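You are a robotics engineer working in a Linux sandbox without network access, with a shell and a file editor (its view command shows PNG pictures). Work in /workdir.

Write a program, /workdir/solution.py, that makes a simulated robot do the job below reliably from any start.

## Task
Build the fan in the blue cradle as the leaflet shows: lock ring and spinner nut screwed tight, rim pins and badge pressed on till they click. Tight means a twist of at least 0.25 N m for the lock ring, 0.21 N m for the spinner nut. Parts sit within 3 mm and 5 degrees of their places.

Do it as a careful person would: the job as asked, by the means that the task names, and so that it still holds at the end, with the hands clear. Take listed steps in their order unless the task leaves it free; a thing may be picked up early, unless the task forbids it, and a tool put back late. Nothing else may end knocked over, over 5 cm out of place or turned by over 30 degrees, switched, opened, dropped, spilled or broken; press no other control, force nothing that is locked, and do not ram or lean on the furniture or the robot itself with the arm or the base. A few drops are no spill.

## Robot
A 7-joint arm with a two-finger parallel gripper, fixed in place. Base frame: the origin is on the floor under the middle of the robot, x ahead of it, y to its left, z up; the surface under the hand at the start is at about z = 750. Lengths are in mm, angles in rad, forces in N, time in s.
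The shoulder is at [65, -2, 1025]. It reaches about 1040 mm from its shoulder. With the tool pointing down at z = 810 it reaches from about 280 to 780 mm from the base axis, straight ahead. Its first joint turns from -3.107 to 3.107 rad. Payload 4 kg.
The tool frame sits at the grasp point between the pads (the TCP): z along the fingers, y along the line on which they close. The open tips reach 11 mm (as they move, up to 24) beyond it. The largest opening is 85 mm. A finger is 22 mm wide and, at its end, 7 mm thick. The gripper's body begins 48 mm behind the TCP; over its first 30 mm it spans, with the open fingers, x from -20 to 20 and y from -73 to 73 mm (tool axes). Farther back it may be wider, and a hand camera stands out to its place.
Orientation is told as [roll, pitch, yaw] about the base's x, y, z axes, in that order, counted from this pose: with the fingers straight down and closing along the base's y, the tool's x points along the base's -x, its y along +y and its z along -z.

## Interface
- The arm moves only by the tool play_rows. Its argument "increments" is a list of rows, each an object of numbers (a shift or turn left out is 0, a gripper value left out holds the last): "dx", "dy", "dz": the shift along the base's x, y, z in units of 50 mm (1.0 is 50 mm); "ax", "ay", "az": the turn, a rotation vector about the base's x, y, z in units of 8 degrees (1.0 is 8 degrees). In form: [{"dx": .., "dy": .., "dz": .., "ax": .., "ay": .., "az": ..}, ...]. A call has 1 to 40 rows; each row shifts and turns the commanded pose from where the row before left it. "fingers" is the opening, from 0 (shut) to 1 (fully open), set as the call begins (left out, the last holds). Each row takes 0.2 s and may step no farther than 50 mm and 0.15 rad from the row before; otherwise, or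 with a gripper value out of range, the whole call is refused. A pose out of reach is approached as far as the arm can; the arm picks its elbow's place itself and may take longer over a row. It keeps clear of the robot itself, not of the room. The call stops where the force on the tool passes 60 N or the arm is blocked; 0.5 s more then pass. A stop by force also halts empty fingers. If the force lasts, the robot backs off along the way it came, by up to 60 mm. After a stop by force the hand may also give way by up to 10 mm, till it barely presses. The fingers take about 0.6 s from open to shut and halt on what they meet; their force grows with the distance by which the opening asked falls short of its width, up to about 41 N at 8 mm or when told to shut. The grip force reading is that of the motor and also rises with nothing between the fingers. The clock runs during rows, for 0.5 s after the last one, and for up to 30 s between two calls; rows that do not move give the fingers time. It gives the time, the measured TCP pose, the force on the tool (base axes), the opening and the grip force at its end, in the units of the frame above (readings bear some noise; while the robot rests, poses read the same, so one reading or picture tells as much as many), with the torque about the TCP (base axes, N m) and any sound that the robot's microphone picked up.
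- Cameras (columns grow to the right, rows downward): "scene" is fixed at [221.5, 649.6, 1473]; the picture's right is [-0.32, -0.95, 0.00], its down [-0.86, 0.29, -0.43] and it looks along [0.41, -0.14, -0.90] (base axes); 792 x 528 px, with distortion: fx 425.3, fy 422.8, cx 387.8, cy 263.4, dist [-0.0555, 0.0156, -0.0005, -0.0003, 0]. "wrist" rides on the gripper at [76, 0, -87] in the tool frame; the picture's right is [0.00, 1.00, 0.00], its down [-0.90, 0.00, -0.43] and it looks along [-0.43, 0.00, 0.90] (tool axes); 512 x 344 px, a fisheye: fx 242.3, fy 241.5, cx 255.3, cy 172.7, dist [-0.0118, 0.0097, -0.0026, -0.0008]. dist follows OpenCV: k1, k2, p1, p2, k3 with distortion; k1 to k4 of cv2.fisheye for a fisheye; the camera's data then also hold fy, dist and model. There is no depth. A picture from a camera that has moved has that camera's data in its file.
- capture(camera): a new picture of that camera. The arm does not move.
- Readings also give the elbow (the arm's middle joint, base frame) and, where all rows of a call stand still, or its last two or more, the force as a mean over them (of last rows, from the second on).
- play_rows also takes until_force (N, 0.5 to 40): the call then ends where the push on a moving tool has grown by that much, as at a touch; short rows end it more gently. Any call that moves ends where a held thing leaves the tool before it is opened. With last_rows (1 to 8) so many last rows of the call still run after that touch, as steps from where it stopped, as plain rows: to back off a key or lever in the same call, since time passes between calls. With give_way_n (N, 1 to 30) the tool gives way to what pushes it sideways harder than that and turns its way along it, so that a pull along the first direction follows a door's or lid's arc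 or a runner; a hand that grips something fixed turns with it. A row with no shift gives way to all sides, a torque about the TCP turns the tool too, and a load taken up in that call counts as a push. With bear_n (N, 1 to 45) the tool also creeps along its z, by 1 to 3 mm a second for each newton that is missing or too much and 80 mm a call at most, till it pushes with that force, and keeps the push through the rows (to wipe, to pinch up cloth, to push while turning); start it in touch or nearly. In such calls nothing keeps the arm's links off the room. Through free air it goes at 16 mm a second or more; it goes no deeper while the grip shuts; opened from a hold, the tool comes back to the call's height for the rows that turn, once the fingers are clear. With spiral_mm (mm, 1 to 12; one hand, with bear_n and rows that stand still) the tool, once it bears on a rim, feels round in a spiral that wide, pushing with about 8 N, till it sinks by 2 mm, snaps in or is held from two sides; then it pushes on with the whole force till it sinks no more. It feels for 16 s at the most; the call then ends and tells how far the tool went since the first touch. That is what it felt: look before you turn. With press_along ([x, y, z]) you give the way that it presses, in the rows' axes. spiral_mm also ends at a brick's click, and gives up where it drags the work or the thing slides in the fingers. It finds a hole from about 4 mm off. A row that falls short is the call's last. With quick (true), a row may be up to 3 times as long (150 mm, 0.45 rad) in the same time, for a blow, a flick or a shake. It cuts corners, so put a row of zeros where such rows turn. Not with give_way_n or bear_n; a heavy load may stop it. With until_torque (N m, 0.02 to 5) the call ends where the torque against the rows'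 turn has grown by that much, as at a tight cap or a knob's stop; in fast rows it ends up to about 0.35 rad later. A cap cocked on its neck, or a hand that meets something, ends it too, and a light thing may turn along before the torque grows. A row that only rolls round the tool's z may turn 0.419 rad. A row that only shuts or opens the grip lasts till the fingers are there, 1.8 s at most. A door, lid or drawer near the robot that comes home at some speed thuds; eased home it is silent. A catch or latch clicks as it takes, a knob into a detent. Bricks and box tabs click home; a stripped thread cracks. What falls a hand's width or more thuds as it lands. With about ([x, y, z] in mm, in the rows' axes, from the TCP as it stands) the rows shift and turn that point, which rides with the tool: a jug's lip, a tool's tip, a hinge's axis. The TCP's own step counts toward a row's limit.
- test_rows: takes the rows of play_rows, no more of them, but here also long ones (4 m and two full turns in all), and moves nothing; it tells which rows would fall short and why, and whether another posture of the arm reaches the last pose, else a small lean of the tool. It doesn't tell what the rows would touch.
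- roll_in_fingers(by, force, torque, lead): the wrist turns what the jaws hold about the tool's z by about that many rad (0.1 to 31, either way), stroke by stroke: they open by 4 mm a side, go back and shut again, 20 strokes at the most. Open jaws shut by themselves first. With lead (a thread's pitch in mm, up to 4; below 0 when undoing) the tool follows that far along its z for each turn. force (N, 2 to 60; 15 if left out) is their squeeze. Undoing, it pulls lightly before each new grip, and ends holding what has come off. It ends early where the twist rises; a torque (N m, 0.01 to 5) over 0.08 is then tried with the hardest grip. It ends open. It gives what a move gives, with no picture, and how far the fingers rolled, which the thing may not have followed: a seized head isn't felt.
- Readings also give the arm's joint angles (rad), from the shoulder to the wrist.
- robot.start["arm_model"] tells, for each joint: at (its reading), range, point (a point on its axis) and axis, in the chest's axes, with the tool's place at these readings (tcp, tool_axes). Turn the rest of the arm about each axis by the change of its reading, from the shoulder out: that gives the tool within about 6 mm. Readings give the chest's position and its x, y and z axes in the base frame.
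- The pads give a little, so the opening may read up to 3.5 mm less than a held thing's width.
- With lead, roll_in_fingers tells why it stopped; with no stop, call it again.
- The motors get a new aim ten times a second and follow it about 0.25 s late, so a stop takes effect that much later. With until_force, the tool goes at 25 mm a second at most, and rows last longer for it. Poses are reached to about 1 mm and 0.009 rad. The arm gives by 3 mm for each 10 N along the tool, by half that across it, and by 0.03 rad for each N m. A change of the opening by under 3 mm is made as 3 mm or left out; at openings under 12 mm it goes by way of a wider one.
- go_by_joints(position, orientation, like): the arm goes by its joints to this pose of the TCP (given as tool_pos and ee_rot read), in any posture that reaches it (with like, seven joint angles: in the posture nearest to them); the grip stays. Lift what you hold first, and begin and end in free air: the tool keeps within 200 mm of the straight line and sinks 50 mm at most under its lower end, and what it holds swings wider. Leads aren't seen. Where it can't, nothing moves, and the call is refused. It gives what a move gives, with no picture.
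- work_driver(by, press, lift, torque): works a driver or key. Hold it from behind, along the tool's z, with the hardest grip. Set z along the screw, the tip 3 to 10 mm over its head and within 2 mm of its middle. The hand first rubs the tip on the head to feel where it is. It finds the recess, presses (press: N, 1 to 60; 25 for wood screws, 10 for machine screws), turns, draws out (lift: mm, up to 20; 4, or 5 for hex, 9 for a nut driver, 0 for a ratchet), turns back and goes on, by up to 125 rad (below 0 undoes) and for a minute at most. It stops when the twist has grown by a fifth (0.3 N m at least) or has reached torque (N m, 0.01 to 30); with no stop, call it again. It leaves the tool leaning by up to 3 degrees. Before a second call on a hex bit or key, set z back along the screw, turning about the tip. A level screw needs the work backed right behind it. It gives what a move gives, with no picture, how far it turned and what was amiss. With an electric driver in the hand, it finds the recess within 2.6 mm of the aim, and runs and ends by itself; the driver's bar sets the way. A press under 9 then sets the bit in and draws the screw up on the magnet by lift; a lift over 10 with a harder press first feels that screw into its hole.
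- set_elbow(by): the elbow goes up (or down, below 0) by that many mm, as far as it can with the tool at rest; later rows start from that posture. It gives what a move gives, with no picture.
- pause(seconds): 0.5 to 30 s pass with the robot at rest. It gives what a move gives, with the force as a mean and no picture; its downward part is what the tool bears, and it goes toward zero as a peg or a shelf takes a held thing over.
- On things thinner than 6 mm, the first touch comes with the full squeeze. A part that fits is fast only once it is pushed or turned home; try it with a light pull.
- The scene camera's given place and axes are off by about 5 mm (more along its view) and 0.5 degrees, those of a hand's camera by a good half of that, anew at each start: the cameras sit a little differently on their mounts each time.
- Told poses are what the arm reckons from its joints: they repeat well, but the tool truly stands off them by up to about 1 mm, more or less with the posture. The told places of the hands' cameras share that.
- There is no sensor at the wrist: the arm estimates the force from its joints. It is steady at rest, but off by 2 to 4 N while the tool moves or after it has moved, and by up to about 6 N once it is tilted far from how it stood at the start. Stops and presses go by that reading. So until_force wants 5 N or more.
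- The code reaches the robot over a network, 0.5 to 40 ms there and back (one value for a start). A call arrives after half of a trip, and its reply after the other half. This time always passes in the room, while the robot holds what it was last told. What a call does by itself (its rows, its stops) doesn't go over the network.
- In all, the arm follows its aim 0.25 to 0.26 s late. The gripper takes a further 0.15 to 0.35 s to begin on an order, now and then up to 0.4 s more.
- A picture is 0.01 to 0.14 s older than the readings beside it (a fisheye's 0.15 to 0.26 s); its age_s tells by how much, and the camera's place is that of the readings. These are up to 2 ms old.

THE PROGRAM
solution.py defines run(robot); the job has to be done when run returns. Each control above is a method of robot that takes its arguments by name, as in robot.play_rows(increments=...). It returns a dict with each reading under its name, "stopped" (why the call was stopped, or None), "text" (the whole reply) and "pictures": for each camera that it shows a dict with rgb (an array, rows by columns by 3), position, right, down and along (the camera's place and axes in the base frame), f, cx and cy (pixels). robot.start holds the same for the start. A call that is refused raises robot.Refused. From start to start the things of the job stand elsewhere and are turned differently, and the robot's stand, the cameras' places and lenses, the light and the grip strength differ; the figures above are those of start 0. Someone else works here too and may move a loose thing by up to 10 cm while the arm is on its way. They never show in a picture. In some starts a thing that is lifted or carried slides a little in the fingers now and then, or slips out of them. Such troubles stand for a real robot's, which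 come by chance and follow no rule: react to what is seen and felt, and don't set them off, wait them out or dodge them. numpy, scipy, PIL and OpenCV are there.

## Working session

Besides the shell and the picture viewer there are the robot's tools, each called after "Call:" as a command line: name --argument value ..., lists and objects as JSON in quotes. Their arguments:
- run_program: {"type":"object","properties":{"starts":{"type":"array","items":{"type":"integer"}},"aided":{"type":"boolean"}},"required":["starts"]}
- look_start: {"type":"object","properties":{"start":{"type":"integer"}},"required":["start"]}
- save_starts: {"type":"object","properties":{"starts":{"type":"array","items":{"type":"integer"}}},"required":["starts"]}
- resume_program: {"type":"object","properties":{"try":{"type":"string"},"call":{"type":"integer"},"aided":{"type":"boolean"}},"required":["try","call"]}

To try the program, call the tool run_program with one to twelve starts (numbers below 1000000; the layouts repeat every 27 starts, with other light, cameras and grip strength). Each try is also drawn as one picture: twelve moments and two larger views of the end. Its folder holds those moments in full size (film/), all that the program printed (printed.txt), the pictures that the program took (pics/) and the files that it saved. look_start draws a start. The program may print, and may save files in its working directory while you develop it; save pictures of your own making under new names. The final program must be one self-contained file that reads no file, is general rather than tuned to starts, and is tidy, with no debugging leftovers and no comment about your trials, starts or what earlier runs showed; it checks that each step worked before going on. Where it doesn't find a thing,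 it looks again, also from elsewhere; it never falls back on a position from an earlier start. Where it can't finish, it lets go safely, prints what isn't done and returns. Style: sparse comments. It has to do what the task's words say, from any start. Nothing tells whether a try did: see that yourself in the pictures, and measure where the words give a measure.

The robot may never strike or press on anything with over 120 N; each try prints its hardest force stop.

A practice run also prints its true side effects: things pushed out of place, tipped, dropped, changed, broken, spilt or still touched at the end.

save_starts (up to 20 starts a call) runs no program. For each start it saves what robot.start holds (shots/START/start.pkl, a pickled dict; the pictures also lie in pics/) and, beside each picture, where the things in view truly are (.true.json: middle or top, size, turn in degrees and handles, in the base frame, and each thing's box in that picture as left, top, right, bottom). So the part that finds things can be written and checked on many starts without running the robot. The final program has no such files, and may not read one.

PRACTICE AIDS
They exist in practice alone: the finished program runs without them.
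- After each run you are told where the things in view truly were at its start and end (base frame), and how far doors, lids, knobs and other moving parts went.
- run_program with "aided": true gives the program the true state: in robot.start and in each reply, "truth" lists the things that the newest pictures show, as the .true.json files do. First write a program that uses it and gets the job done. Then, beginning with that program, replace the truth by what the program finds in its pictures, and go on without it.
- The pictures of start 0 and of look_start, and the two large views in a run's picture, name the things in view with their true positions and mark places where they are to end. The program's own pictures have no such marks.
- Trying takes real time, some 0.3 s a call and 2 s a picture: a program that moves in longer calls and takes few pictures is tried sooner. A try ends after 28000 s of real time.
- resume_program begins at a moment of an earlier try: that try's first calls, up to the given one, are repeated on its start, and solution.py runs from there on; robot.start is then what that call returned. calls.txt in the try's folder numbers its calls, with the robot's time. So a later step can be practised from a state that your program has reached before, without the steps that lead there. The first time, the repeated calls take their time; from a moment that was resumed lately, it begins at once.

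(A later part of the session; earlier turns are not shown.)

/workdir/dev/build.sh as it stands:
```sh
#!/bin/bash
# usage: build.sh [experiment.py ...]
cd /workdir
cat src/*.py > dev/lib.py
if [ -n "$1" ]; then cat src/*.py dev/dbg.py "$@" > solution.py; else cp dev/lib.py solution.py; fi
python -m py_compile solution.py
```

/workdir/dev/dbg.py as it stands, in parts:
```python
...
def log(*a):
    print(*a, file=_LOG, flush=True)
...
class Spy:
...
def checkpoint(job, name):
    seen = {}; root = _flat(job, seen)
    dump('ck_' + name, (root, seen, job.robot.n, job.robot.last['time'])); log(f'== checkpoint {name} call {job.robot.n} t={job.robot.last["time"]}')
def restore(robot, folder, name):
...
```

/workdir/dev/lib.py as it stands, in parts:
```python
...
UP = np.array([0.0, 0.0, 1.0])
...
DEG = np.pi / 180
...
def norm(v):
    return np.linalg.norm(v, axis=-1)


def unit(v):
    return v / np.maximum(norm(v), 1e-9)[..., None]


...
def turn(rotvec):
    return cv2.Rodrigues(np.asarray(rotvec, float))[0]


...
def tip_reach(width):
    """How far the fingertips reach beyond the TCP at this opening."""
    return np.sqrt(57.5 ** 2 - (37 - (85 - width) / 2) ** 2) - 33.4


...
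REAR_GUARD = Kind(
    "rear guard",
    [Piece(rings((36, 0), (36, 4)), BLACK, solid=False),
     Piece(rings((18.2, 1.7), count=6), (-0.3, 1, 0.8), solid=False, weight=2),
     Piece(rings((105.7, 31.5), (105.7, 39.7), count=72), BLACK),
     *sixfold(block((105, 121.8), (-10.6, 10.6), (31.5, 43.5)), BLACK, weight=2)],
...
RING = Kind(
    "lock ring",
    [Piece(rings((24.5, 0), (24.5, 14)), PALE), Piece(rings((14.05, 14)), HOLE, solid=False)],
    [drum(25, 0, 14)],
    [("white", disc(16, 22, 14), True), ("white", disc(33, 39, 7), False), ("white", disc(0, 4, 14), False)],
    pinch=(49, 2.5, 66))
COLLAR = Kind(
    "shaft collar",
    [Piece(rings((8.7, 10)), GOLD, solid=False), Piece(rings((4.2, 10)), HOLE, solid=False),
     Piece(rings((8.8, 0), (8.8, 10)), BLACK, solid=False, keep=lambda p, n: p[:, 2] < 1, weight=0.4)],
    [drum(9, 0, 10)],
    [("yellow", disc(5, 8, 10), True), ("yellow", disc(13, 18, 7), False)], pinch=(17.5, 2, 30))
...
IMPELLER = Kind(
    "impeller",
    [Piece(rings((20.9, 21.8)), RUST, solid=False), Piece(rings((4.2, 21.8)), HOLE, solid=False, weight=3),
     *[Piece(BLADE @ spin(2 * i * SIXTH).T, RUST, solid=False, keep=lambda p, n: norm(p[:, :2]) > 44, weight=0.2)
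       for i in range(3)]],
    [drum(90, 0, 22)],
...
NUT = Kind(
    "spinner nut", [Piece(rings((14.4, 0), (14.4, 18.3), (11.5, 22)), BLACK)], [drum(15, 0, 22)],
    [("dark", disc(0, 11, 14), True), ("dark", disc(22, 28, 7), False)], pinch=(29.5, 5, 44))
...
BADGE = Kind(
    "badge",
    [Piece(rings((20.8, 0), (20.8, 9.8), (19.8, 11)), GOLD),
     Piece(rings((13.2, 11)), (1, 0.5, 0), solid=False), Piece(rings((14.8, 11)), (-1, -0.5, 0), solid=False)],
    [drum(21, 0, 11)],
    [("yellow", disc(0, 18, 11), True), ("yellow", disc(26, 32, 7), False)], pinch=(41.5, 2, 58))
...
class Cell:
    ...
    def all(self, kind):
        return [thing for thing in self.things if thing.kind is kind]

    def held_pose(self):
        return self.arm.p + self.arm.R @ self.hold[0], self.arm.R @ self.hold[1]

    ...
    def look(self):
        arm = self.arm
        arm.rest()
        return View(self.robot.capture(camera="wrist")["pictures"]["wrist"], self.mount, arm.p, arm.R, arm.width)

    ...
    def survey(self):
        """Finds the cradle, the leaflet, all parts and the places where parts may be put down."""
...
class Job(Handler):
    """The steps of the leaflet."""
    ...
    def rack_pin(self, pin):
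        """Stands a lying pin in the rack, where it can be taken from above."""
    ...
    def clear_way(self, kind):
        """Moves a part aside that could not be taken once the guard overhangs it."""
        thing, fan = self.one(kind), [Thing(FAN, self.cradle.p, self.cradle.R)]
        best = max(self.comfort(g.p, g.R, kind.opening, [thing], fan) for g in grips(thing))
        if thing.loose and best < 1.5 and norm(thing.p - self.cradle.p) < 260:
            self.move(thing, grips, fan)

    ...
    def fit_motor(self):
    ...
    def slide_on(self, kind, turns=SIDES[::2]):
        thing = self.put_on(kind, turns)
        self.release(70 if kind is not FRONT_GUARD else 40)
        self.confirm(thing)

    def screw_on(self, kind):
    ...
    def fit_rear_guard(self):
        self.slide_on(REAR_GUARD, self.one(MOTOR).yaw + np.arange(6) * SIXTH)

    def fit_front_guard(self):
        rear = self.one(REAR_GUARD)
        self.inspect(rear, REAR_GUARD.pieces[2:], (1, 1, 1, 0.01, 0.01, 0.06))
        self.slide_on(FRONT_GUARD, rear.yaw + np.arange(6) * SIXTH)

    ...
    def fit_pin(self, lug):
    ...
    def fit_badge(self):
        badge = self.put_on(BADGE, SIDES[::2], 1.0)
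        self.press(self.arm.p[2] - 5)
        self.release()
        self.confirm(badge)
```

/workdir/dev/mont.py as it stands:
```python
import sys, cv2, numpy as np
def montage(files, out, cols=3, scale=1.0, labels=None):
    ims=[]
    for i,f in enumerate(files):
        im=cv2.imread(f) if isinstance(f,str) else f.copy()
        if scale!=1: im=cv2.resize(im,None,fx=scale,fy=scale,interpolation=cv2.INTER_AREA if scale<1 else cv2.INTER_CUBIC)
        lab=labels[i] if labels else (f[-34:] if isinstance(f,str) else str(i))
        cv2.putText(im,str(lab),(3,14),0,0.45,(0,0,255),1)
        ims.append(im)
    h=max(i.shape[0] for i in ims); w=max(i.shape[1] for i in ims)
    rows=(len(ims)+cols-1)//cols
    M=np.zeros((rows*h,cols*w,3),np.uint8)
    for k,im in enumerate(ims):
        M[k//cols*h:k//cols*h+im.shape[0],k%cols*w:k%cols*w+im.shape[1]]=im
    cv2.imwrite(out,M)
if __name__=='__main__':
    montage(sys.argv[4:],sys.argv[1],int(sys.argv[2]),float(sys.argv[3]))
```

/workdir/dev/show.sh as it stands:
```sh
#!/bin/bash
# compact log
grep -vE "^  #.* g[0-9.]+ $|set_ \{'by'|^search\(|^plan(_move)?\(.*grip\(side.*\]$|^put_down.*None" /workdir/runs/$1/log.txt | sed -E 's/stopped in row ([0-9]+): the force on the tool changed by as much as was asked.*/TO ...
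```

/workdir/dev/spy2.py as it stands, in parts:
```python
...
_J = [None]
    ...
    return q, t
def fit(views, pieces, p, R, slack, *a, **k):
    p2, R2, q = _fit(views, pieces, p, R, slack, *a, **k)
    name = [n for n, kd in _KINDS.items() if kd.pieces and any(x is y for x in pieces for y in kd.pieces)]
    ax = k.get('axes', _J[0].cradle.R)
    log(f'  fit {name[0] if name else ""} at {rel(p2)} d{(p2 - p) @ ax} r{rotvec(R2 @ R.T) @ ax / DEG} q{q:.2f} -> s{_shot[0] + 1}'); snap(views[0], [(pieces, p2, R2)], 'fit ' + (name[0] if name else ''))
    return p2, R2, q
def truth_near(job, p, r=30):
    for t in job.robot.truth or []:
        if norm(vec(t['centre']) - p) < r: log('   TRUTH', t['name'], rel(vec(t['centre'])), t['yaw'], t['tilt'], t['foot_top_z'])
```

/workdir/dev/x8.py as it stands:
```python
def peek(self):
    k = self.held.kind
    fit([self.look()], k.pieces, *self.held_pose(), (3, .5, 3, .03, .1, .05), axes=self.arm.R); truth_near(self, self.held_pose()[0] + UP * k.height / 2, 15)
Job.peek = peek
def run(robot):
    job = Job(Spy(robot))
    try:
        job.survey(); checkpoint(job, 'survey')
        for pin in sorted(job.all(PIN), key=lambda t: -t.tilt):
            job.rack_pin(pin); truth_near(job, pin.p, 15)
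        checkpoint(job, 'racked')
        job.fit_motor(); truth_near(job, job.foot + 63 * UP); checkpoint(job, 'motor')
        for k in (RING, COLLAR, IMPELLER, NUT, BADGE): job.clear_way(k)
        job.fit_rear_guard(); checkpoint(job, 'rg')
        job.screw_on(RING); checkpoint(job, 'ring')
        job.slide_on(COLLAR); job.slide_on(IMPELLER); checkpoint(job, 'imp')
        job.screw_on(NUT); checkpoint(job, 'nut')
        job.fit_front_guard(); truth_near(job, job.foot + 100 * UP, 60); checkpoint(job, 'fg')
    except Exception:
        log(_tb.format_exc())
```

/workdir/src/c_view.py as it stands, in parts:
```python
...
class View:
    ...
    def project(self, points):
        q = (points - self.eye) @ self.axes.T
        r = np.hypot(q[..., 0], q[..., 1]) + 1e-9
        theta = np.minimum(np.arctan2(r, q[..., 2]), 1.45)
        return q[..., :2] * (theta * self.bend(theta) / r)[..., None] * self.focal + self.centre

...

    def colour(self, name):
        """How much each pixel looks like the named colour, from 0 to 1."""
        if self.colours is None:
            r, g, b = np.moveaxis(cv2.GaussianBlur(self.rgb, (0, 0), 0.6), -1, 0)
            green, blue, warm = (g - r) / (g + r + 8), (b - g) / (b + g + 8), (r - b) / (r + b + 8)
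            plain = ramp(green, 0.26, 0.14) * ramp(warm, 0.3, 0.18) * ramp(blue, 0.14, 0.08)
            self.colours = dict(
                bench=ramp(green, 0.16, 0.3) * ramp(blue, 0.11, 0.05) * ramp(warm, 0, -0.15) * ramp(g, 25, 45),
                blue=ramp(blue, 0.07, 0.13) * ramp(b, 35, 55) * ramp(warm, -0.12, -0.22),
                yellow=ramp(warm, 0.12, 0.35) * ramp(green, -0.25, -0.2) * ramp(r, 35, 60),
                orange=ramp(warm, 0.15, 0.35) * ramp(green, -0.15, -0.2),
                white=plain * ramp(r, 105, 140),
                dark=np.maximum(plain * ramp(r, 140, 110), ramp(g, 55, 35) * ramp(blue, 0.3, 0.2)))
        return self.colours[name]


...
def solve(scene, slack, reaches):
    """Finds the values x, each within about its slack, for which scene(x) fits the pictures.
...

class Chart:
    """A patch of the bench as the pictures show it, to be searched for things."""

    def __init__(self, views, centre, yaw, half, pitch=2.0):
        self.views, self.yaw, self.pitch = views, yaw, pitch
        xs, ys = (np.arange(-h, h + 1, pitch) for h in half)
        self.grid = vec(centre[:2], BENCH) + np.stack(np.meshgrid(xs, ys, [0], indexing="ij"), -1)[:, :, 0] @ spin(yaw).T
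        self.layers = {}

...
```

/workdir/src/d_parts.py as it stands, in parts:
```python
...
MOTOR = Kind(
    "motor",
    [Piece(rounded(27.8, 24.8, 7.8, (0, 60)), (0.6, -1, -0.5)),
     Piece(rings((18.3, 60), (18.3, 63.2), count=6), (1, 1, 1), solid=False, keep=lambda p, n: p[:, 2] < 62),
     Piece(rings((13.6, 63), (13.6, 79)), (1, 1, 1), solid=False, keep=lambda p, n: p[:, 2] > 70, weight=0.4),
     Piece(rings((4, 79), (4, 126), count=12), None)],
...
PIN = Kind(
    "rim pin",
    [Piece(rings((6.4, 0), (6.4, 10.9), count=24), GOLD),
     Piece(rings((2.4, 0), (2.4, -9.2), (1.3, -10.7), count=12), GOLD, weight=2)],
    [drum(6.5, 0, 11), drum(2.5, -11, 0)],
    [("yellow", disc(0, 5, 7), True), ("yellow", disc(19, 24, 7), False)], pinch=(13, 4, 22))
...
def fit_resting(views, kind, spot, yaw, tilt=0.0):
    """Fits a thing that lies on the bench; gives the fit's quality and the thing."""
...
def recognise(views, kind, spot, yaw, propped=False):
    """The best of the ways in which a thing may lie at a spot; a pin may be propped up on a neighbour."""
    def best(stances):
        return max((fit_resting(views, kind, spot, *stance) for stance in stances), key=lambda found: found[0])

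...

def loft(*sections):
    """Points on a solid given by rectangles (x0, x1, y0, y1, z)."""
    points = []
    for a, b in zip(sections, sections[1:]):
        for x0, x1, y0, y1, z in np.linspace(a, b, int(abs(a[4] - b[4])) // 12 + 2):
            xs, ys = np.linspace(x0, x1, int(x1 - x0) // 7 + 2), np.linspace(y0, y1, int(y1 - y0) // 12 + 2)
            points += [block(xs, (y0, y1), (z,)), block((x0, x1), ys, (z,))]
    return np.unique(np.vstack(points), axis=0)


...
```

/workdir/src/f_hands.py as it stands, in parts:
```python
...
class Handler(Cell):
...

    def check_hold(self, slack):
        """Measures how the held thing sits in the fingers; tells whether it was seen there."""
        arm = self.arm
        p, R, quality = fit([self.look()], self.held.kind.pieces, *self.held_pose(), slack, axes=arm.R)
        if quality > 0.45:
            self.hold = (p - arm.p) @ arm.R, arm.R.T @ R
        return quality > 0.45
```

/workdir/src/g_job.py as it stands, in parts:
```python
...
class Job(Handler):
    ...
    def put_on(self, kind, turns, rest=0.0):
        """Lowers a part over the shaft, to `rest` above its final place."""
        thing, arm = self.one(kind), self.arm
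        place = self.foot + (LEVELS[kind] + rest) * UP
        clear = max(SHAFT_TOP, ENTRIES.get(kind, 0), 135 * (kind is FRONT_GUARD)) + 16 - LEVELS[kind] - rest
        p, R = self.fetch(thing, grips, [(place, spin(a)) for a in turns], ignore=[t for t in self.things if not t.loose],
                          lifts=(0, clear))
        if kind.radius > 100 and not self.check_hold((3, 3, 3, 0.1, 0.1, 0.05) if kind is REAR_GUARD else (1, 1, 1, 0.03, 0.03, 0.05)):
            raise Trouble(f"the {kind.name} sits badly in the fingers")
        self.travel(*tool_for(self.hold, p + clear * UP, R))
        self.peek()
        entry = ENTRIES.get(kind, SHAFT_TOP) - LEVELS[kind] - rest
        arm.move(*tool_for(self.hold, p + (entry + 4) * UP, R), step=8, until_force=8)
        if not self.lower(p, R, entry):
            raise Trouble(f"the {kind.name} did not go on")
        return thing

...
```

View /tmp/m.png

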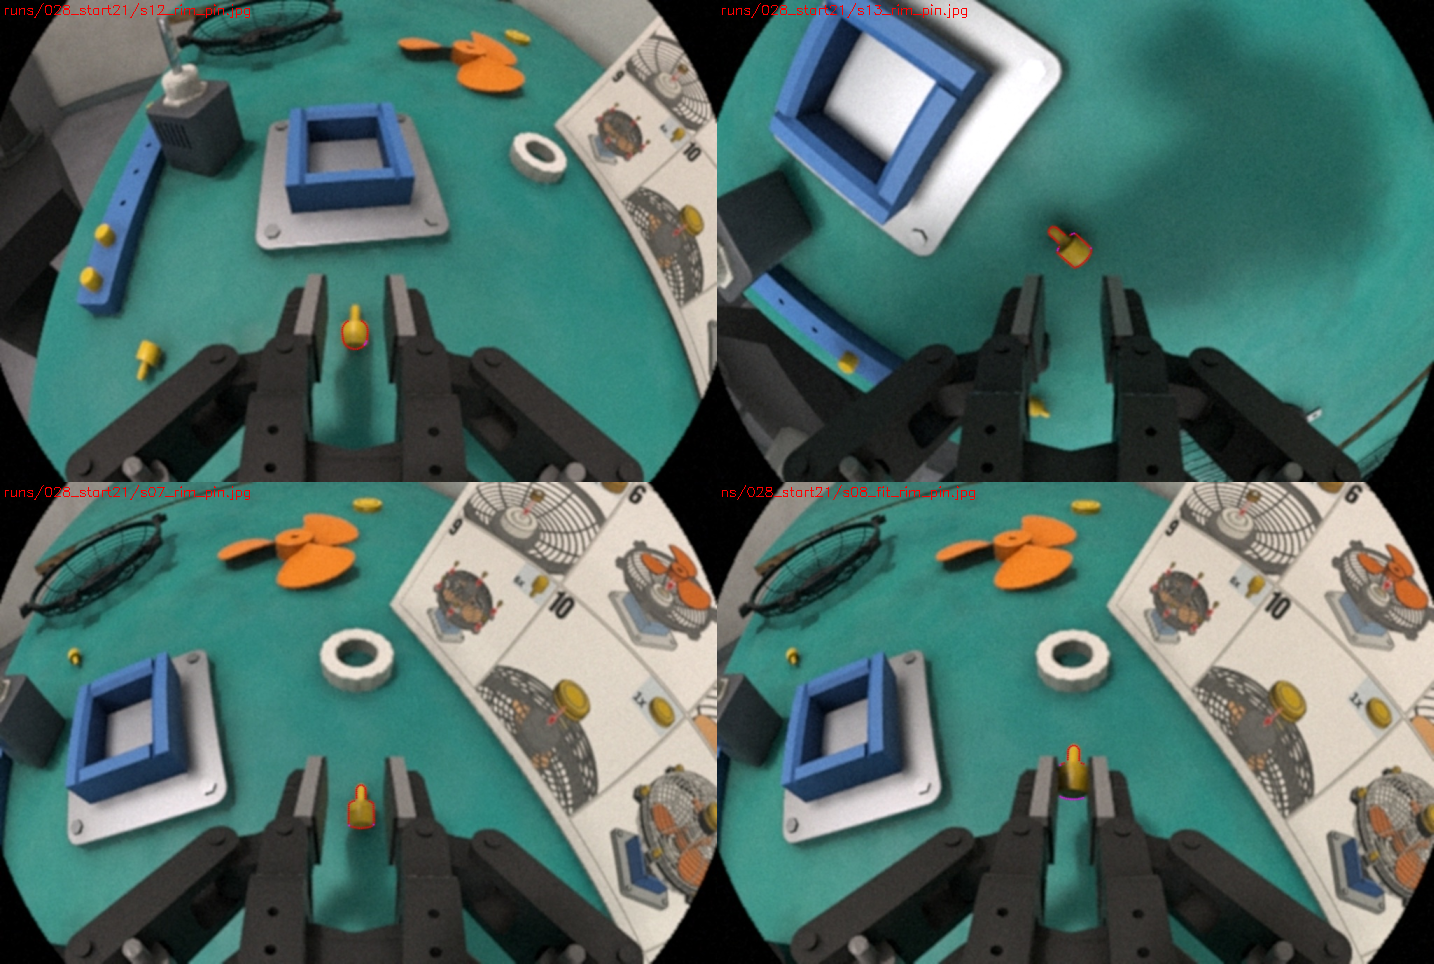

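```bash
cd /workdir && cat dev/t14.py dev/off.py; ls runs/028_start21/pics | head -8
```

```text
from marks import *
import time
cal=pickle.load(open('/workdir/dev/cal9.pkl','rb'))
for s in cal:
    vs,truth,C,a=views(s,'009',cal[s][0]); _,C,a=cal[s]; t0=time.time()
    use=[v for t,v in vs if t in('over','cal')]
    ch=Chart(use,C+60*heading(a),a,(330,600),2.5); out=''
    for k,n in PARTS.items():
        pk=ch.peaks(k.marks,k.turns,max(12,k.radius),8 if k in(PIN,COLLAR) else 2)
        out+=' '+k.name.split()[0][:4]+':'
        for sc,p,y in pk:
            if sc<.3: continue
            near=min(truth,key=lambda t:norm(vec(t['centre'][:2])-p[:2])); d=norm(vec(near['centre'][:2])-p[:2])
            ok=TRUE[near['name']] is k and d<12
            seen=[v for v in use if v.sample(v.clear,v.project(p[None]+UP*k.middle)[None])[0,0]>.9]
            seen=sorted(seen,key=lambda v:norm(v.eye-p))[:4]
            if not seen: continue
            q,th=recognise(seen,k,p,y)
            per=len(k.turns)*4 if k is not PIN else 360
            out+=f"{q*100:.0f}"+((f"({wrap(th.yaw/DEG-near['yaw'],per):.0f}"+(f"t{th.tilt/DEG:.0f}/{near['tilt']}" if k is PIN and (near['tilt']!=90 or abs(th.tilt/DEG-90)>1) else '')+")" if per>4 else '') if ok else '!'+(near['name'].split()[-1][:3] if d<30 else ''))+','
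    print(s,out,round(time.time()-t0))
import sys,pickle,glob,json; sys.path.insert(0,'/workdir/dev')
from lib import *
from mont import montage
np.set_printoptions(precision=2,suppress=True,linewidth=200)
def views(s,run='008',mount=np.zeros(6)):
    out,truth,C,a=pickle.load(open(f'/workdir/runs/{run}_start{s}/views.pkl','rb'))
    return [(t,View(p,mount,P,R,w)) for t,p,P,R,w,_ in out],truth,C,a
def bgr(v): return np.ascontiguousarray(np.clip(v.rgb if hasattr(v,'rgb') else v,0,255).astype(np.uint8)[...,::-1])
S8=[0, 1, 3, 6, 8, 11, 14, 17, 21, 23, 25, 26]
def draw(view,items,scale=3,box=None,show_mask=False):
    im=bgr(view)
    if show_mask: im=(im*(0.6+0.4*view.clear[...,None])+np.array([60,0,60])*(1-view.clear[...,None])).astype(np.uint8)
    im=cv2.resize(im,None,fx=scale,fy=scale,interpolation=cv2.INTER_CUBIC)
    allp=[]
    for pieces,p,R in items:
        m=edge_matches(view,pieces,p,R,2)
        px=view.project(m[:,:3]@R.T+p); allp.append(px)
        for a,b in zip(px,m):
            ok=b[7]>.5 and abs((a-b[3:5])@b[5:7])<.9
            cv2.circle(im,tuple(np.round(((a+.5)*scale-.5)*8).astype(int)),8,(0,0,255) if ok else (255,0,255),-1,cv2.LINE_AA,3)
    if box:
        px=np.vstack(allp); c=(px.min(0)+px.max(0))/2 if len(px) else view.project(items[0][1])
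        im=cv2.getRectSubPix(im,(box,box),tuple(((c+.5)*scale).astype(float)))
    return im
000_scene.json
000_scene.png
000_wrist.json
000_wrist.png
005_wrist.json
005_wrist.png
009_wrist.json
009_wrist.png
```

```bash
cd /workdir && (cd dev && python t14.py | sed 's/.* rim:/rim:/' > /tmp/before.txt) ; python - <<'E'
s=open('src/c_view.py').read()
s=s.replace('''    def colour(self, name):
        """How much''','''    def overlap(self, pieces, p, R, colour):
        """How well the pieces' silhouette covers the patch of that colour round p, from 0 to 1."""
        shape, near = np.zeros((2, *self.clear.shape), np.uint8)
        for piece in pieces:
            outline = self.project(self.outline(piece.points @ R.T + p, 0.5)[0])
            cv2.fillPoly(shape, [np.round(outline * 8).astype(np.int32)], 1, shift=3)
        radius = 17 * self.focal[0] / norm(p - self.eye)
        cv2.circle(near, tuple(int(c) for c in self.project(p)), int(radius), 1, -1)
        patch, shape = self.colour(colour) * near * self.clear, shape * self.clear
        return np.minimum(patch, shape).sum() / (np.maximum(patch, shape).sum() + 1e-6)

    def colour(self, name):
        """How much''')
open('src/c_view.py','w').write(s)
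s=open('src/d_parts.py').read()
a=s.index('    def best(stances):'); b=s.index('def loft(')
s=s[:a]+'''    def worth(found):
        quality, thing = found
        if kind is not PIN:
            return quality
        return quality + np.mean([view.overlap(kind.pieces, thing.p, thing.R, "yellow") for view in views])

    def best(stances):
        return max((fit_resting(views, kind, spot, *stance) for stance in stances), key=worth)

    if kind is not PIN:
        return best([(yaw + a * DEG,) for a in ((-12, 0, 12, 78, 90, 102) if kind is MOTOR else (0,))])
    flat = best([(a * DEG, np.pi / 2) for a in range(0, 360, 30)])
    yaw = flat[1].yaw
    raised = best([(yaw, np.pi)] + [(yaw + a, 115 * DEG) for a in (-0.3, 0, 0.3) if propped])
    return raised if worth(raised) > worth(flat) + 0.08 and raised[1].tilt > 100 * DEG else flat


'''+s[b:]
open('src/d_parts.py','w').write(s)
E
dev/build.sh dev/spy2.py dev/x8.py; (cd dev && python t14.py | sed 's/.* rim:/rim:/' > /tmp/after.txt); paste -d'\n' /tmp/before.txt /tmp/after.txt
cat > /tmp/t.py <<'E'
import sys; sys.path.insert(0,'/workdir/dev')
from off import *
import PIL.Image
def load(folder,n,width,mount):
    j=json.load(open(f'/workdir/runs/{folder}/pics/{n}_wrist.json')); print(j.keys()); return j
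print(sorted(glob.glob('/workdir/runs/028_start21/pics/*wrist.png'))[-14:])
load('028_start21','005',85,0)
E
python /tmp/t.py
```

```text
rim:93(-1),91(-0),93(0),92(-0),90(1),94(0),38!col,75!, 6
rim:93(-1),91(-0),93(-0),92(-0),90(1),94(0),45!col,75!, 6
rim:89(-1),89(-1),95(-1),92(-1),98(-0),94(-0),50!col,55!, 6
rim:89(-1),89(0),95(-1),92(-1),98(-0),94(-0),50!col,55!, 6
rim:99(-0),87(-1),95(0),95(-1),96(2),84(2),58!col,53!bad, 6
rim:99(-0),87(-1),95(0),95(-1),96(2),84(2),58!col,53!bad, 6
rim:93(1),98(-1),87(0),85(-1),95(2),51(-111t180/180),44!col,37!, 6
rim:93(1),98(-1),87(0),85(-1),95(2),51(-111t180/180),44!col,37!, 6
rim:92(2),93(0),99(0),94(1),96(-0),88(0),42!col,65!, 6
rim:92(2),93(0),99(1),94(1),96(-0),88(0),33!col,58!, 6
rim:94(1),86(1),84(0),90(-1),58(148t90/121),87(-2),62!col,66!, 6
rim:94(1),85(-0),84(0),90(-1),58(148t90/121),87(-2),62!col,66!, 6
rim:94(-1),92(-2),94(1),92(0),91(0),96(0),0!,46(155), 6
rim:94(-1),92(-2),94(1),92(1),91(0),96(0),0!,46(155), 6
rim:90(0),98(-0),94(0),99(-1),99(0),71(142t90/117),46!col,46!bad, 6
rim:90(0),98(0),94(1),99(-1),99(0),71(142t90/117),46!col,46!bad, 6
['/workdir/runs/028_start21/pics/126_wrist.png', '/workdir/runs/028_start21/pics/133_wrist.png', '/workdir/runs/028_start21/pics/138_wrist.png', '/workdir/runs/028_start21/pics/146_wrist.png', '/workdir/runs/028_start21/pics/151_wrist.png', '/workdir/runs/028_start21/pics/170_wrist.png', '/workdir/runs/028_start21/pics/176_wrist.png', '/workdir/runs/028_start21/pics/180_wrist.png', '/workdir/runs/028_start21/pics/198_wrist.png', '/workdir/runs/028_start21/pics/203_wrist.png', '/workdir/runs/028_start21/pics/208_wrist.png', '/workdir/runs/028_start21/pics/225_wrist.png', '/workdir/runs/028_start21/pics/231_wrist.png', '/workdir/runs/028_start21/pics/235_wrist.png']
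dict_keys(['position', 'right', 'down', 'along', 'f', 'cx', 'cy', 'fy', 'dist', 'model', 'age_s'])
```

```bash
cd /workdir && cat > dev/x8.py <<'E'
def peek(self):
    k = self.held.kind if self.held else PIN
    if self.held: fit([self.look()], k.pieces, *self.held_pose(), (3, .5, 3, .03, .1, .05), axes=self.arm.R)
    else: self.look()
    truth_near(self, self.held_pose()[0] + UP * k.height / 2 * (k is not PIN) if self.held else self.arm.p - 60 * UP, 15 if self.held else 25)
    if k is PIN: truth_near(self, self.foot + 63 * UP, 12)
Job.peek = peek
def pins(job):
    for pin in sorted(job.all(PIN), key=lambda t: -t.tilt):
        job.rack_pin(pin); truth_near(job, pin.p, 15)
STAGES = [('survey', lambda j: j.survey()), ('racked', pins), ('motor', lambda j: (j.fit_motor(), truth_near(j, j.foot + 63 * UP))),
          ('rg', lambda j: ([j.clear_way(k) for k in (RING, COLLAR, IMPELLER, NUT, BADGE)], j.fit_rear_guard())),
          ('ring', lambda j: j.screw_on(RING)), ('imp', lambda j: (j.slide_on(COLLAR), j.slide_on(IMPELLER))), ('nut', lambda j: j.screw_on(NUT)),
          ('fg', lambda j: (j.fit_front_guard(), truth_near(j, j.foot + 110 * UP, 60))),
          *[(f'pin{i}', lambda j, i=i: j.fit_pin(i)) for i in range(6)], ('badge', lambda j: j.fit_badge())]
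FROM, UNTIL = None, 'pin0'
def run(robot):
    job = restore(robot, *FROM) if FROM else Job(Spy(robot)); _J[0] = job
    names = [n for n, _ in STAGES]
    try:
        for name, f in STAGES[names.index(FROM[1]) + 1 if FROM else 0:names.index(UNTIL) + 1]:
            f(job); checkpoint(job, name)
    except Exception:
        log(_tb.format_exc())
E
dev/build.sh dev/spy2.py dev/x8.py
```

```text
(no output)
```

Call:
run_program --starts '[21]' --aided true

```text
start 21: the program ran to its end; ended at 480 s after 337 calls; force stops 0; side effects: sf rear is still touched; picture: runs/029_start21/film.png
truly, at the start (base frame, mm): fan motor middle [298.0, 346.0, 813.0], turned 19.0 degrees; dished rear guard middle [118.0, 551.0, 772.0], turned -43.0 degrees; shaft collar middle [904.0, 226.0, 755.0], turned 165.0 degrees; small impeller middle [387.0, 646.0, 761.0], turned -51.0 degrees; small front guard middle [617.0, 38.0, 782.0], turned 89.0 degrees; lock ring middle [519.0, 516.0, 757.0], turned 34.0 degrees; spinner nut middle [457.0, 244.0, 761.0], turned 122.0 degrees; centre badge middle [402.0, 825.0, 755.0], turned -35.0 degrees; rim pin middle [562.0, 411.0, 756.0], turned 81.0 degrees; rim pin middle [469.0, 357.0, 760.0], turned -46.0 degrees; rim pin middle [417.0, 215.0, 756.0], turned -61.0 degrees; rim pin middle [172.0, 354.0, 756.0], turned 83.0 degrees; rim pin middle [259.0, 428.0, 756.0], turned -21.0 degrees; rim pin middle [453.0, 182.0, 756.0], turned -54.0 degrees
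truly, at the end (base frame, mm): fan motor middle [410.0, 397.0, 823.0], turned -45.0 degrees; dished rear guard middle [118.0, 550.0, 805.0], turned -43.0 degrees; shaft collar middle [904.0, 226.0, 755.0], turned 165.0 degrees; small impeller middle [387.0, 646.0, 761.0], turned -51.0 degrees; small front guard middle [617.0, 38.0, 782.0], turned 89.0 degrees; lock ring middle [598.0, 344.0, 757.0], turned 34.0 degrees; spinner nut middle [457.0, 202.0, 761.0], turned 122.0 degrees; centre badge middle [402.0, 825.0, 755.0], turned -35.0 degrees; rim pin middle [350.0, 216.0, 766.0], turned 14.0 degrees; rim pin middle [326.0, 240.0, 766.0], turned 29.0 degrees; rim pin middle [277.0, 288.0, 766.0], turned -49.0 degrees; rim pin middle [254.0, 312.0, 766.0], turned -165.0 degrees; rim pin middle [230.0, 336.0, 766.0], turned 119.0 degrees; rim pin middle [302.0, 264.0, 766.0], turned -30.0 degrees
```

```bash
cd /workdir && dev/show.sh 029_start21 | grep -v "seen rim pin" | tail -90
```

```text
find_cradle() -> cradle@[415 390.1 750]y44t0
== checkpoint survey call 44 t=73.4
plan(rim pin@[14.3 -69.3 12]y-253t129 ()) -> None
 #57 play10 {'until_force': 5} t99.1 p[512.3, 317.3, 774.5] f[-1.5, 3.0, 0.8] w12.9 g43.0 TOUCH@10
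 fit rim pin at [24.2 -112.4 46.3] d[-0.04 0.41 -0.02] r[-0.36 0.25 0.83] q0.79 -> s3
 fit rack at [-170 0 0.4] d[-0.03 0.02 0.38] r[0 0 0.] q0.75 -> s4
lower([-170 -51 19.9] 7.50 2.50 5) -> True
 fit rim pin at [-170.4 -51 15.4] d[-0.35 -0.02 -0.63] r[0 0 0.] q0.82 -> s5
 TRUTH rim pin [-169.8 -50.7 16] 29.0 0 [755.0, 777.0]
 fit rim pin at [121.3 -90.4 46.8] d[0.13 0.06 0.08] r[-0.1 0.44 0.22] q0.76 -> s8
 fit rack at [-170 0.1 0.2] d[0.02 0.05 0.22] r[0 0 0.] q0.84 -> s9
lower([-170 -84.9 19.7] 7.50 2.50 5) -> True
 fit rim pin at [-170.5 -84.8 16.3] d[-0.46 0.21 0.27] r[0 0 0.] q0.78 -> s10
 TRUTH rim pin [-169.8 -84.7 16] 14.0 0 [755.0, 777.0]
 #133 play10 {'until_force': 5} t206.1 p[491.4, 307.6, 775.2] f[-3.1, 2.4, 1.9] w12.9 g43.0 TOUCH@10
 fit rim pin at [-3.8 -114 45.8] d[0.13 -0 0.09] r[-0.01 0.32 0.04] q0.79 -> s13
 fit rack at [-169.9 -0.7 -0.4] d[0.08 -0.72 -0.44] r[0 0 0.] q0.47 -> s14
lower([-170 85 19.5] 7.50 2.50 5) -> True
 fit rim pin at [-169.6 84.6 15.3] d[0.38 -0.41 -0.7] r[0 0 0.] q0.69 -> s15
 TRUTH rim pin [-169.7 85 16] 119.0 0 [755.0, 777.0]
 #170 play10 {'until_force': 5} t253.8 p[527.0, 201.6, 775.8] f[-0.8, 3.1, 0.7] w12.9 g43.0 TOUCH@10
 fit rim pin at [-57.4 -224.2 46] d[-0.05 -0.32 -0.04] r[0.33 0.05 -0.75] q0.75 -> s18
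 fit rack at [-170.3 0.3 0] d[-0.3 0.25 0.01] r[0 0 0.] q0.53 -> s19
lower([-170.3 17.3 19.5] 7.50 2.50 5) -> True
 fit rim pin at [-170 18 15.3] d[-0.03 0.97 -0.74] r[0 0 0.] q0.94 -> s20
 TRUTH rim pin [-170.4 17.9 16] -49.0 0 [755.0, 777.0]
 #208 play10 {'until_force': 5} t305.9 p[527.3, 236.9, 775.8] f[-2.9, 2.3, 3.0] w12.9 g42.6 TOUCH@10
 fit rim pin at [-32.9 -199.6 46.4] d[-0.07 -0.06 -0.03] r[0.06 0.31 -0.15] q0.79 -> s23
 fit rack at [-170 -0.1 0.1] d[-0 -0.09 0.05] r[0 0 0.] q0.37 -> s24
lower([-170 -17 19.5] 7.50 2.50 5) -> True
 fit rim pin at [-169.9 -16.3 15.3] d[0.06 0.68 -0.73] r[0 0 0.] q0.92 -> s25
 TRUTH rim pin [-169.8 -16.8 16] -30.0 0 [755.0, 777.0]
 #248 play10 {'until_force': 5} t361.4 p[491.3, 307.6, 775.5] f[-2.5, 1.7, 1.3] w12.9 g42.5 TOUCH@10
 fit rim pin at [-11 -116.3 46.4] d[-0.11 -0.08 -0.06] r[0.01 0.21 -0.01] q0.78 -> s28
 fit rack at [-170.2 0.3 0.2] d[-0.22 0.25 0.22] r[0 0 0.] q0.45 -> s29
lower([-170 51 19.5] 7.50 2.50 5) -> True
 fit rim pin at [-169.7 50.4 15.6] d[0.34 -0.55 -0.39] r[0 0 0.] q0.71 -> s30
 TRUTH rim pin [-169.7 51.1 16] -165.0 0 [755.0, 777.0]
== checkpoint racked call 273 t=392.1
 seen motor@[-115.2 43.6 0]y19t0 q0.58 moved [0.22 -0.42]
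 #285 play27 {'until_force': 8} t414.1 p[409.7, 396.3, 848.9] f[-1.3, 1.5, -0.3] w26.7 g42.6 TOUCH@27
lower([0 0 10.] 27) -> True
 fit motor at [1.5 1.7 9.4] d[1.07 1.25 -0.72] r[1.59 -0.89 -0.37] q0.75 -> s32
inspect(motor@[0.4 0.4 10.1]y-45t0) -> 0.75
 TRUTH fan motor [0.7 0.8 73] -45.0 0 [760.0, 886.0]
== checkpoint motor call 296 t=427.4
 seen lock ring@[161.6 7.8 0]y0t0 q0.84 moved [0.44 -0.27]
 #308 play10 {'until_force': 5} t445.3 p[597.5, 343.7, 773.1] f[-1.2, 2.8, 1.6] w49.5 g43.0 TOUCH@10
plan_move(impeller@[164.7 199 0]y69t0 (fan@[0 0 0.]y45t0)) -> None
 seen spinner nut@[-74.6 -140.2 0]y0t0 q0.84 moved [-0.1 -0.25]
 #323 play10 {'until_force': 5} t463.9 p[456.7, 201.4, 778.3] f[-2.8, 3.6, 1.3] w29.1 g43.3 TOUCH@9
 seen rear guard@[-97.4 316.3 0]y16t0 q0.70 moved [-0.26 -0.35]
 fit rear guard at [-99.4 315.5 36.8] d[-1.41 -0.43 2.68] r[1.42 -1.04 0.05] q0.32 -> s36
Traceback (most recent call last):
 File "solution.py", line 1417, in run
 f(job); checkpoint(job, name)
 ~^^^^^
 File "solution.py", line 1407, in <lambda>
 ('rg', lambda j: ([j.clear_way(k) for k in (RING, COLLAR, IMPELLER, NUT, BADGE)], j.fit_rear_guard())),
 ~~~~~~~~~~~~~~~~^^
 File "solution.py", line 1239, in fit_rear_guard
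 self.slide_on(REAR_GUARD, self.one(MOTOR).yaw + np.arange(6) * SIXTH)
 ~~~~~~~~~~~~~^^^^^^^^^^^^^^^^^^^^^^^^^^^^^^^^^^^^^^^^^^^^^^^^^^^^^^^^
 File "solution.py", line 1222, in slide_on
 thing = self.put_on(kind, turns)
 File "solution.py", line 1206, in put_on
 raise Trouble(f"the {kind.name} sits badly in the fingers")
<run_path>.Trouble: the rear guard sits badly in the fingers
```

```bash
cd /workdir && python dev/mont.py /tmp/m.png 2 0.8 runs/029_start21/s35* runs/029_start21/s36* runs/029_start21/s32* runs/029_start21/s29*; grep -n "#33[0-7]" runs/029_start21/log.txt
```

```text
345:  #331 play1  t473.6 p[217.9, 526.8, 826.5] f[-3.1, 1.6, 0.4] m[-0.2, -0.41, 0.21] w26.1 g0.1 
346:  #332 play8 {'until_force': 7} t475.7 p[216.7, 526.2, 803.7] f[0.7, 1.7, 0.9] m[-0.16, 0.18, 0.05] w26.1 g0.1 
347:  #333 play1  t476.4 p[216.9, 527.0, 804.0] f[-0.1, 2.2, 1.2] m[-0.2, 0.07, 0.0] w26.1 g0.0 
348:  #334 play1 {'fingers': 0.0} t477.6 p[217.1, 527.1, 804.3] f[0.72, 2.68, 0.33] m[-0.25, 0.38, -0.12] w8.4 g42.8 
349:  #335 play3  t478.7 p[217.3, 526.3, 844.2] f[-0.8, 1.7, -2.3] m[-0.17, -0.13, 0.08] w6.9 g42.3 
```

View /tmp/m.png

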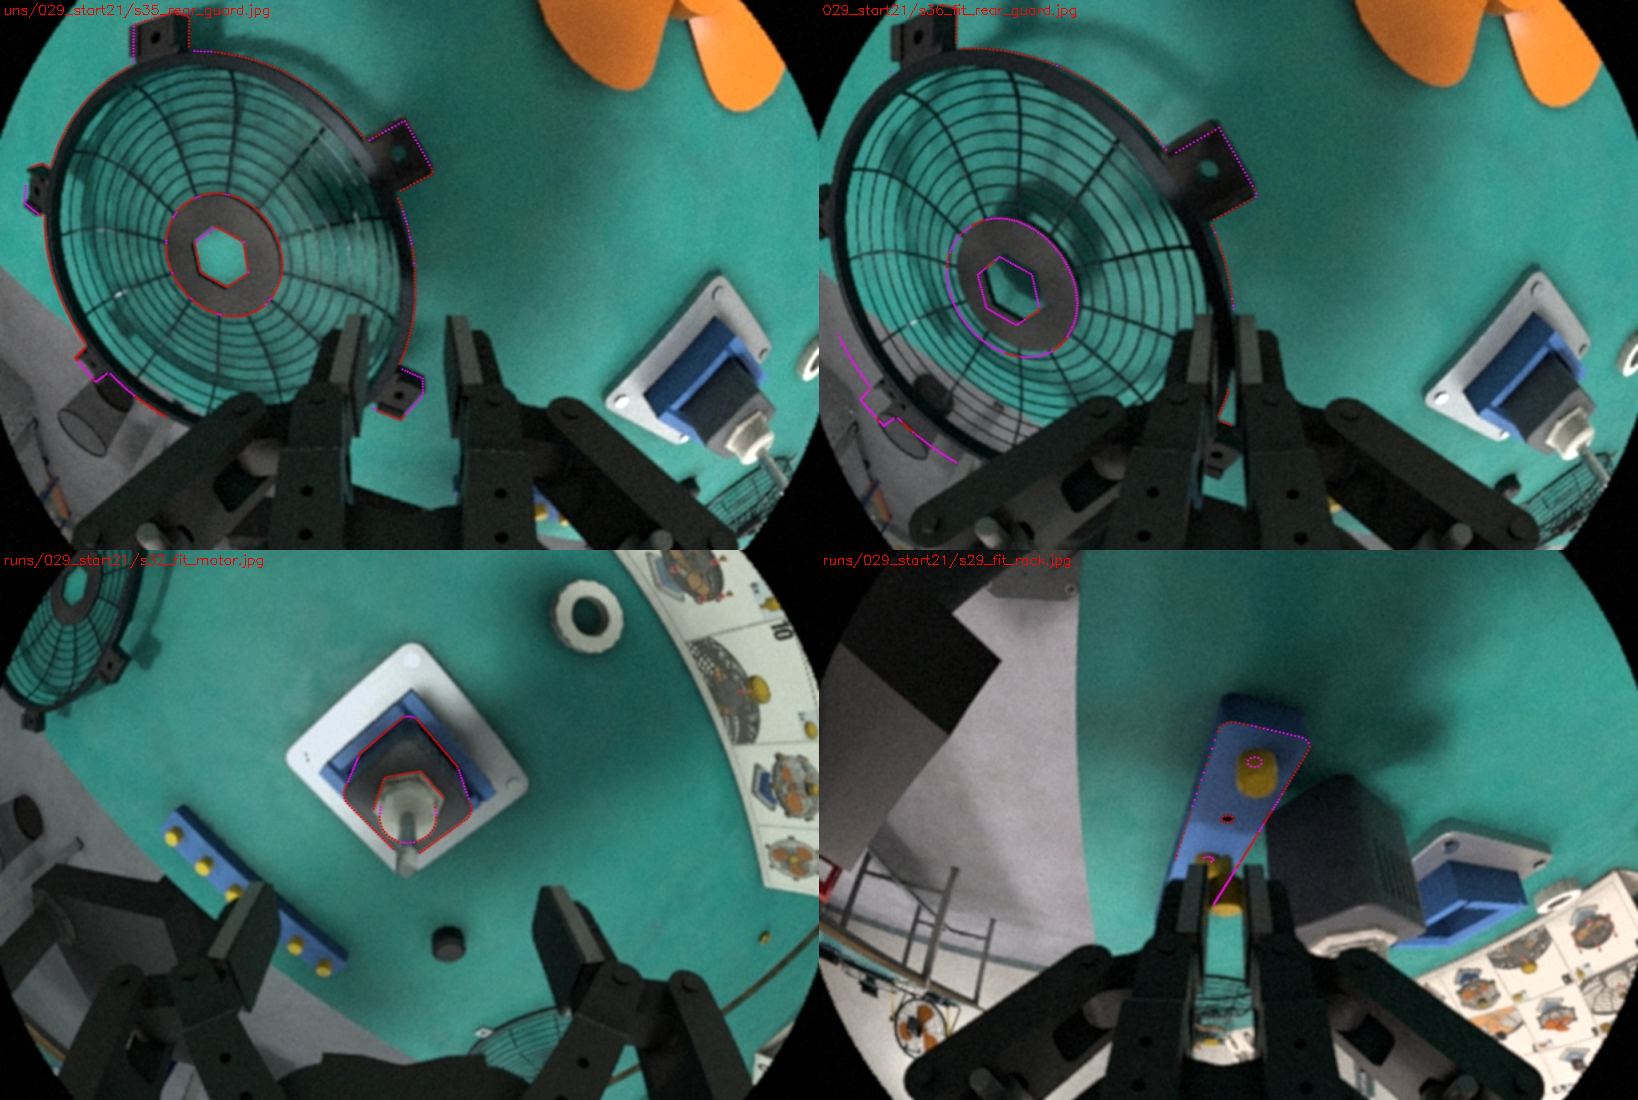

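```bash
cd /workdir && python - <<'E'
s=open('src/c_view.py').read()
a=s.index('def fit(views'); b=s.index('class Chart')
s=s[:a]+'''def fit(views, pieces, p, R, slack, reaches=(6, 4, 3, 2, 2), axes=np.eye(3), pivot=None):
    """Fits a thing's pose; slack gives three shifts and three turns along `axes`."""
    pivot = p if pivot is None else pivot

    def pose(x):
        swing = turn(axes @ x[3:])
        return pivot + axes @ x[:3] + swing @ (p - pivot), swing @ R

    x, quality = solve(lambda x: [(view, pieces, *pose(x)) for view in views], slack, reaches)
    return (*pose(x), quality)


'''+s[b:]
open('src/c_view.py','w').write(s)
s=open('src/f_hands.py').read()
a=s.index('    def check_hold(')
s=s[:a]+'''    def check_hold(self, slack, view=None):
        """Measures how the held thing sits in the fingers; tells whether it was seen there."""
        arm, kind, (p, R) = self.arm, self.held.kind, self.held_pose()
        view, pivot = view or self.look(), arm.p + (tip_reach(kind.width) - 5) * arm.R[:, 2]
        droops = [turn(a * DEG * unit(np.cross(UP, p - pivot))) for a in ((0, 2, 4, 6) if kind is REAR_GUARD else (0,))]
        p, R, quality = max((fit([view], kind.pieces, pivot + droop @ (p - pivot), droop @ R, slack, (8, 6, 4, 3, 2, 2),
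                                 arm.R, pivot) for droop in droops), key=lambda found: found[2])
        if quality > 0.45:
            self.hold = (p - arm.p) @ arm.R, arm.R.T @ R
        return quality > 0.45
'''
open('src/f_hands.py','w').write(s)
s=open('src/g_job.py').read()
s=s.replace("(3, 3, 3, 0.1, 0.1, 0.05) if kind is REAR_GUARD","(2, 1, 2, 0.05, 0.05, 0.03) if kind is REAR_GUARD")
open('src/g_job.py','w').write(s)
s=open('dev/spy2.py').read()
s=s.replace("ax = k.get('axes', _J[0].cradle.R)","ax = k.get('axes', a[1] if len(a) > 1 else _J[0].cradle.R)")
open('dev/spy2.py','w').write(s)
E
sed -i "s/^FROM, UNTIL = .*/FROM, UNTIL = ('029_start21', 'motor'), 'pin0'/" dev/x8.py; dev/build.sh dev/spy2.py dev/x8.py
```

```text
(no output)
```

Call:
resume_program --try "029_start21" --call 296 --aided true

```text
start 21: the program ran to its end; ended at 1226 s after 331 calls; force stops 0; side effects: none; picture: runs/030_start21/film.png
truly, at the start (base frame, mm): fan motor middle [298.0, 346.0, 813.0], turned 19.0 degrees; dished rear guard middle [118.0, 551.0, 772.0], turned -43.0 degrees; shaft collar middle [904.0, 226.0, 755.0], turned 165.0 degrees; small impeller middle [387.0, 646.0, 761.0], turned -51.0 degrees; small front guard middle [617.0, 38.0, 782.0], turned 89.0 degrees; lock ring middle [519.0, 516.0, 757.0], turned 34.0 degrees; spinner nut middle [457.0, 244.0, 761.0], turned 122.0 degrees; centre badge middle [402.0, 825.0, 755.0], turned -35.0 degrees; rim pin middle [562.0, 411.0, 756.0], turned 81.0 degrees; rim pin middle [469.0, 357.0, 760.0], turned -46.0 degrees; rim pin middle [417.0, 215.0, 756.0], turned -61.0 degrees; rim pin middle [172.0, 354.0, 756.0], turned 83.0 degrees; rim pin middle [259.0, 428.0, 756.0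], turned -21.0 degrees; rim pin middle [453.0, 182.0, 756.0], turned -54.0 degrees
truly, at the end (base frame, mm): fan motor middle [410.0, 396.0, 823.0], turned -44.0 degrees; dished rear guard middle [410.0, 396.0, 842.0], turned -106.0 degrees; small impeller middle [406.0, 390.0, 861.0], turned -89.0 degrees; small front guard middle [410.0, 396.0, 892.0], turned 134.0 degrees; lock ring middle [410.0, 396.0, 831.0], turned 52.0 degrees; spinner nut middle [410.0, 396.0, 883.0], turned -166.0 degrees; centre badge middle [402.0, 825.0, 755.0], turned -35.0 degrees; rim pin middle [442.0, 505.0, 864.0], turned 132.0 degrees; rim pin middle [230.0, 336.0, 766.0], turned 119.0 degrees; leaflet middle [738.0, 521.0, 883.0], turned -42.0 degrees
```

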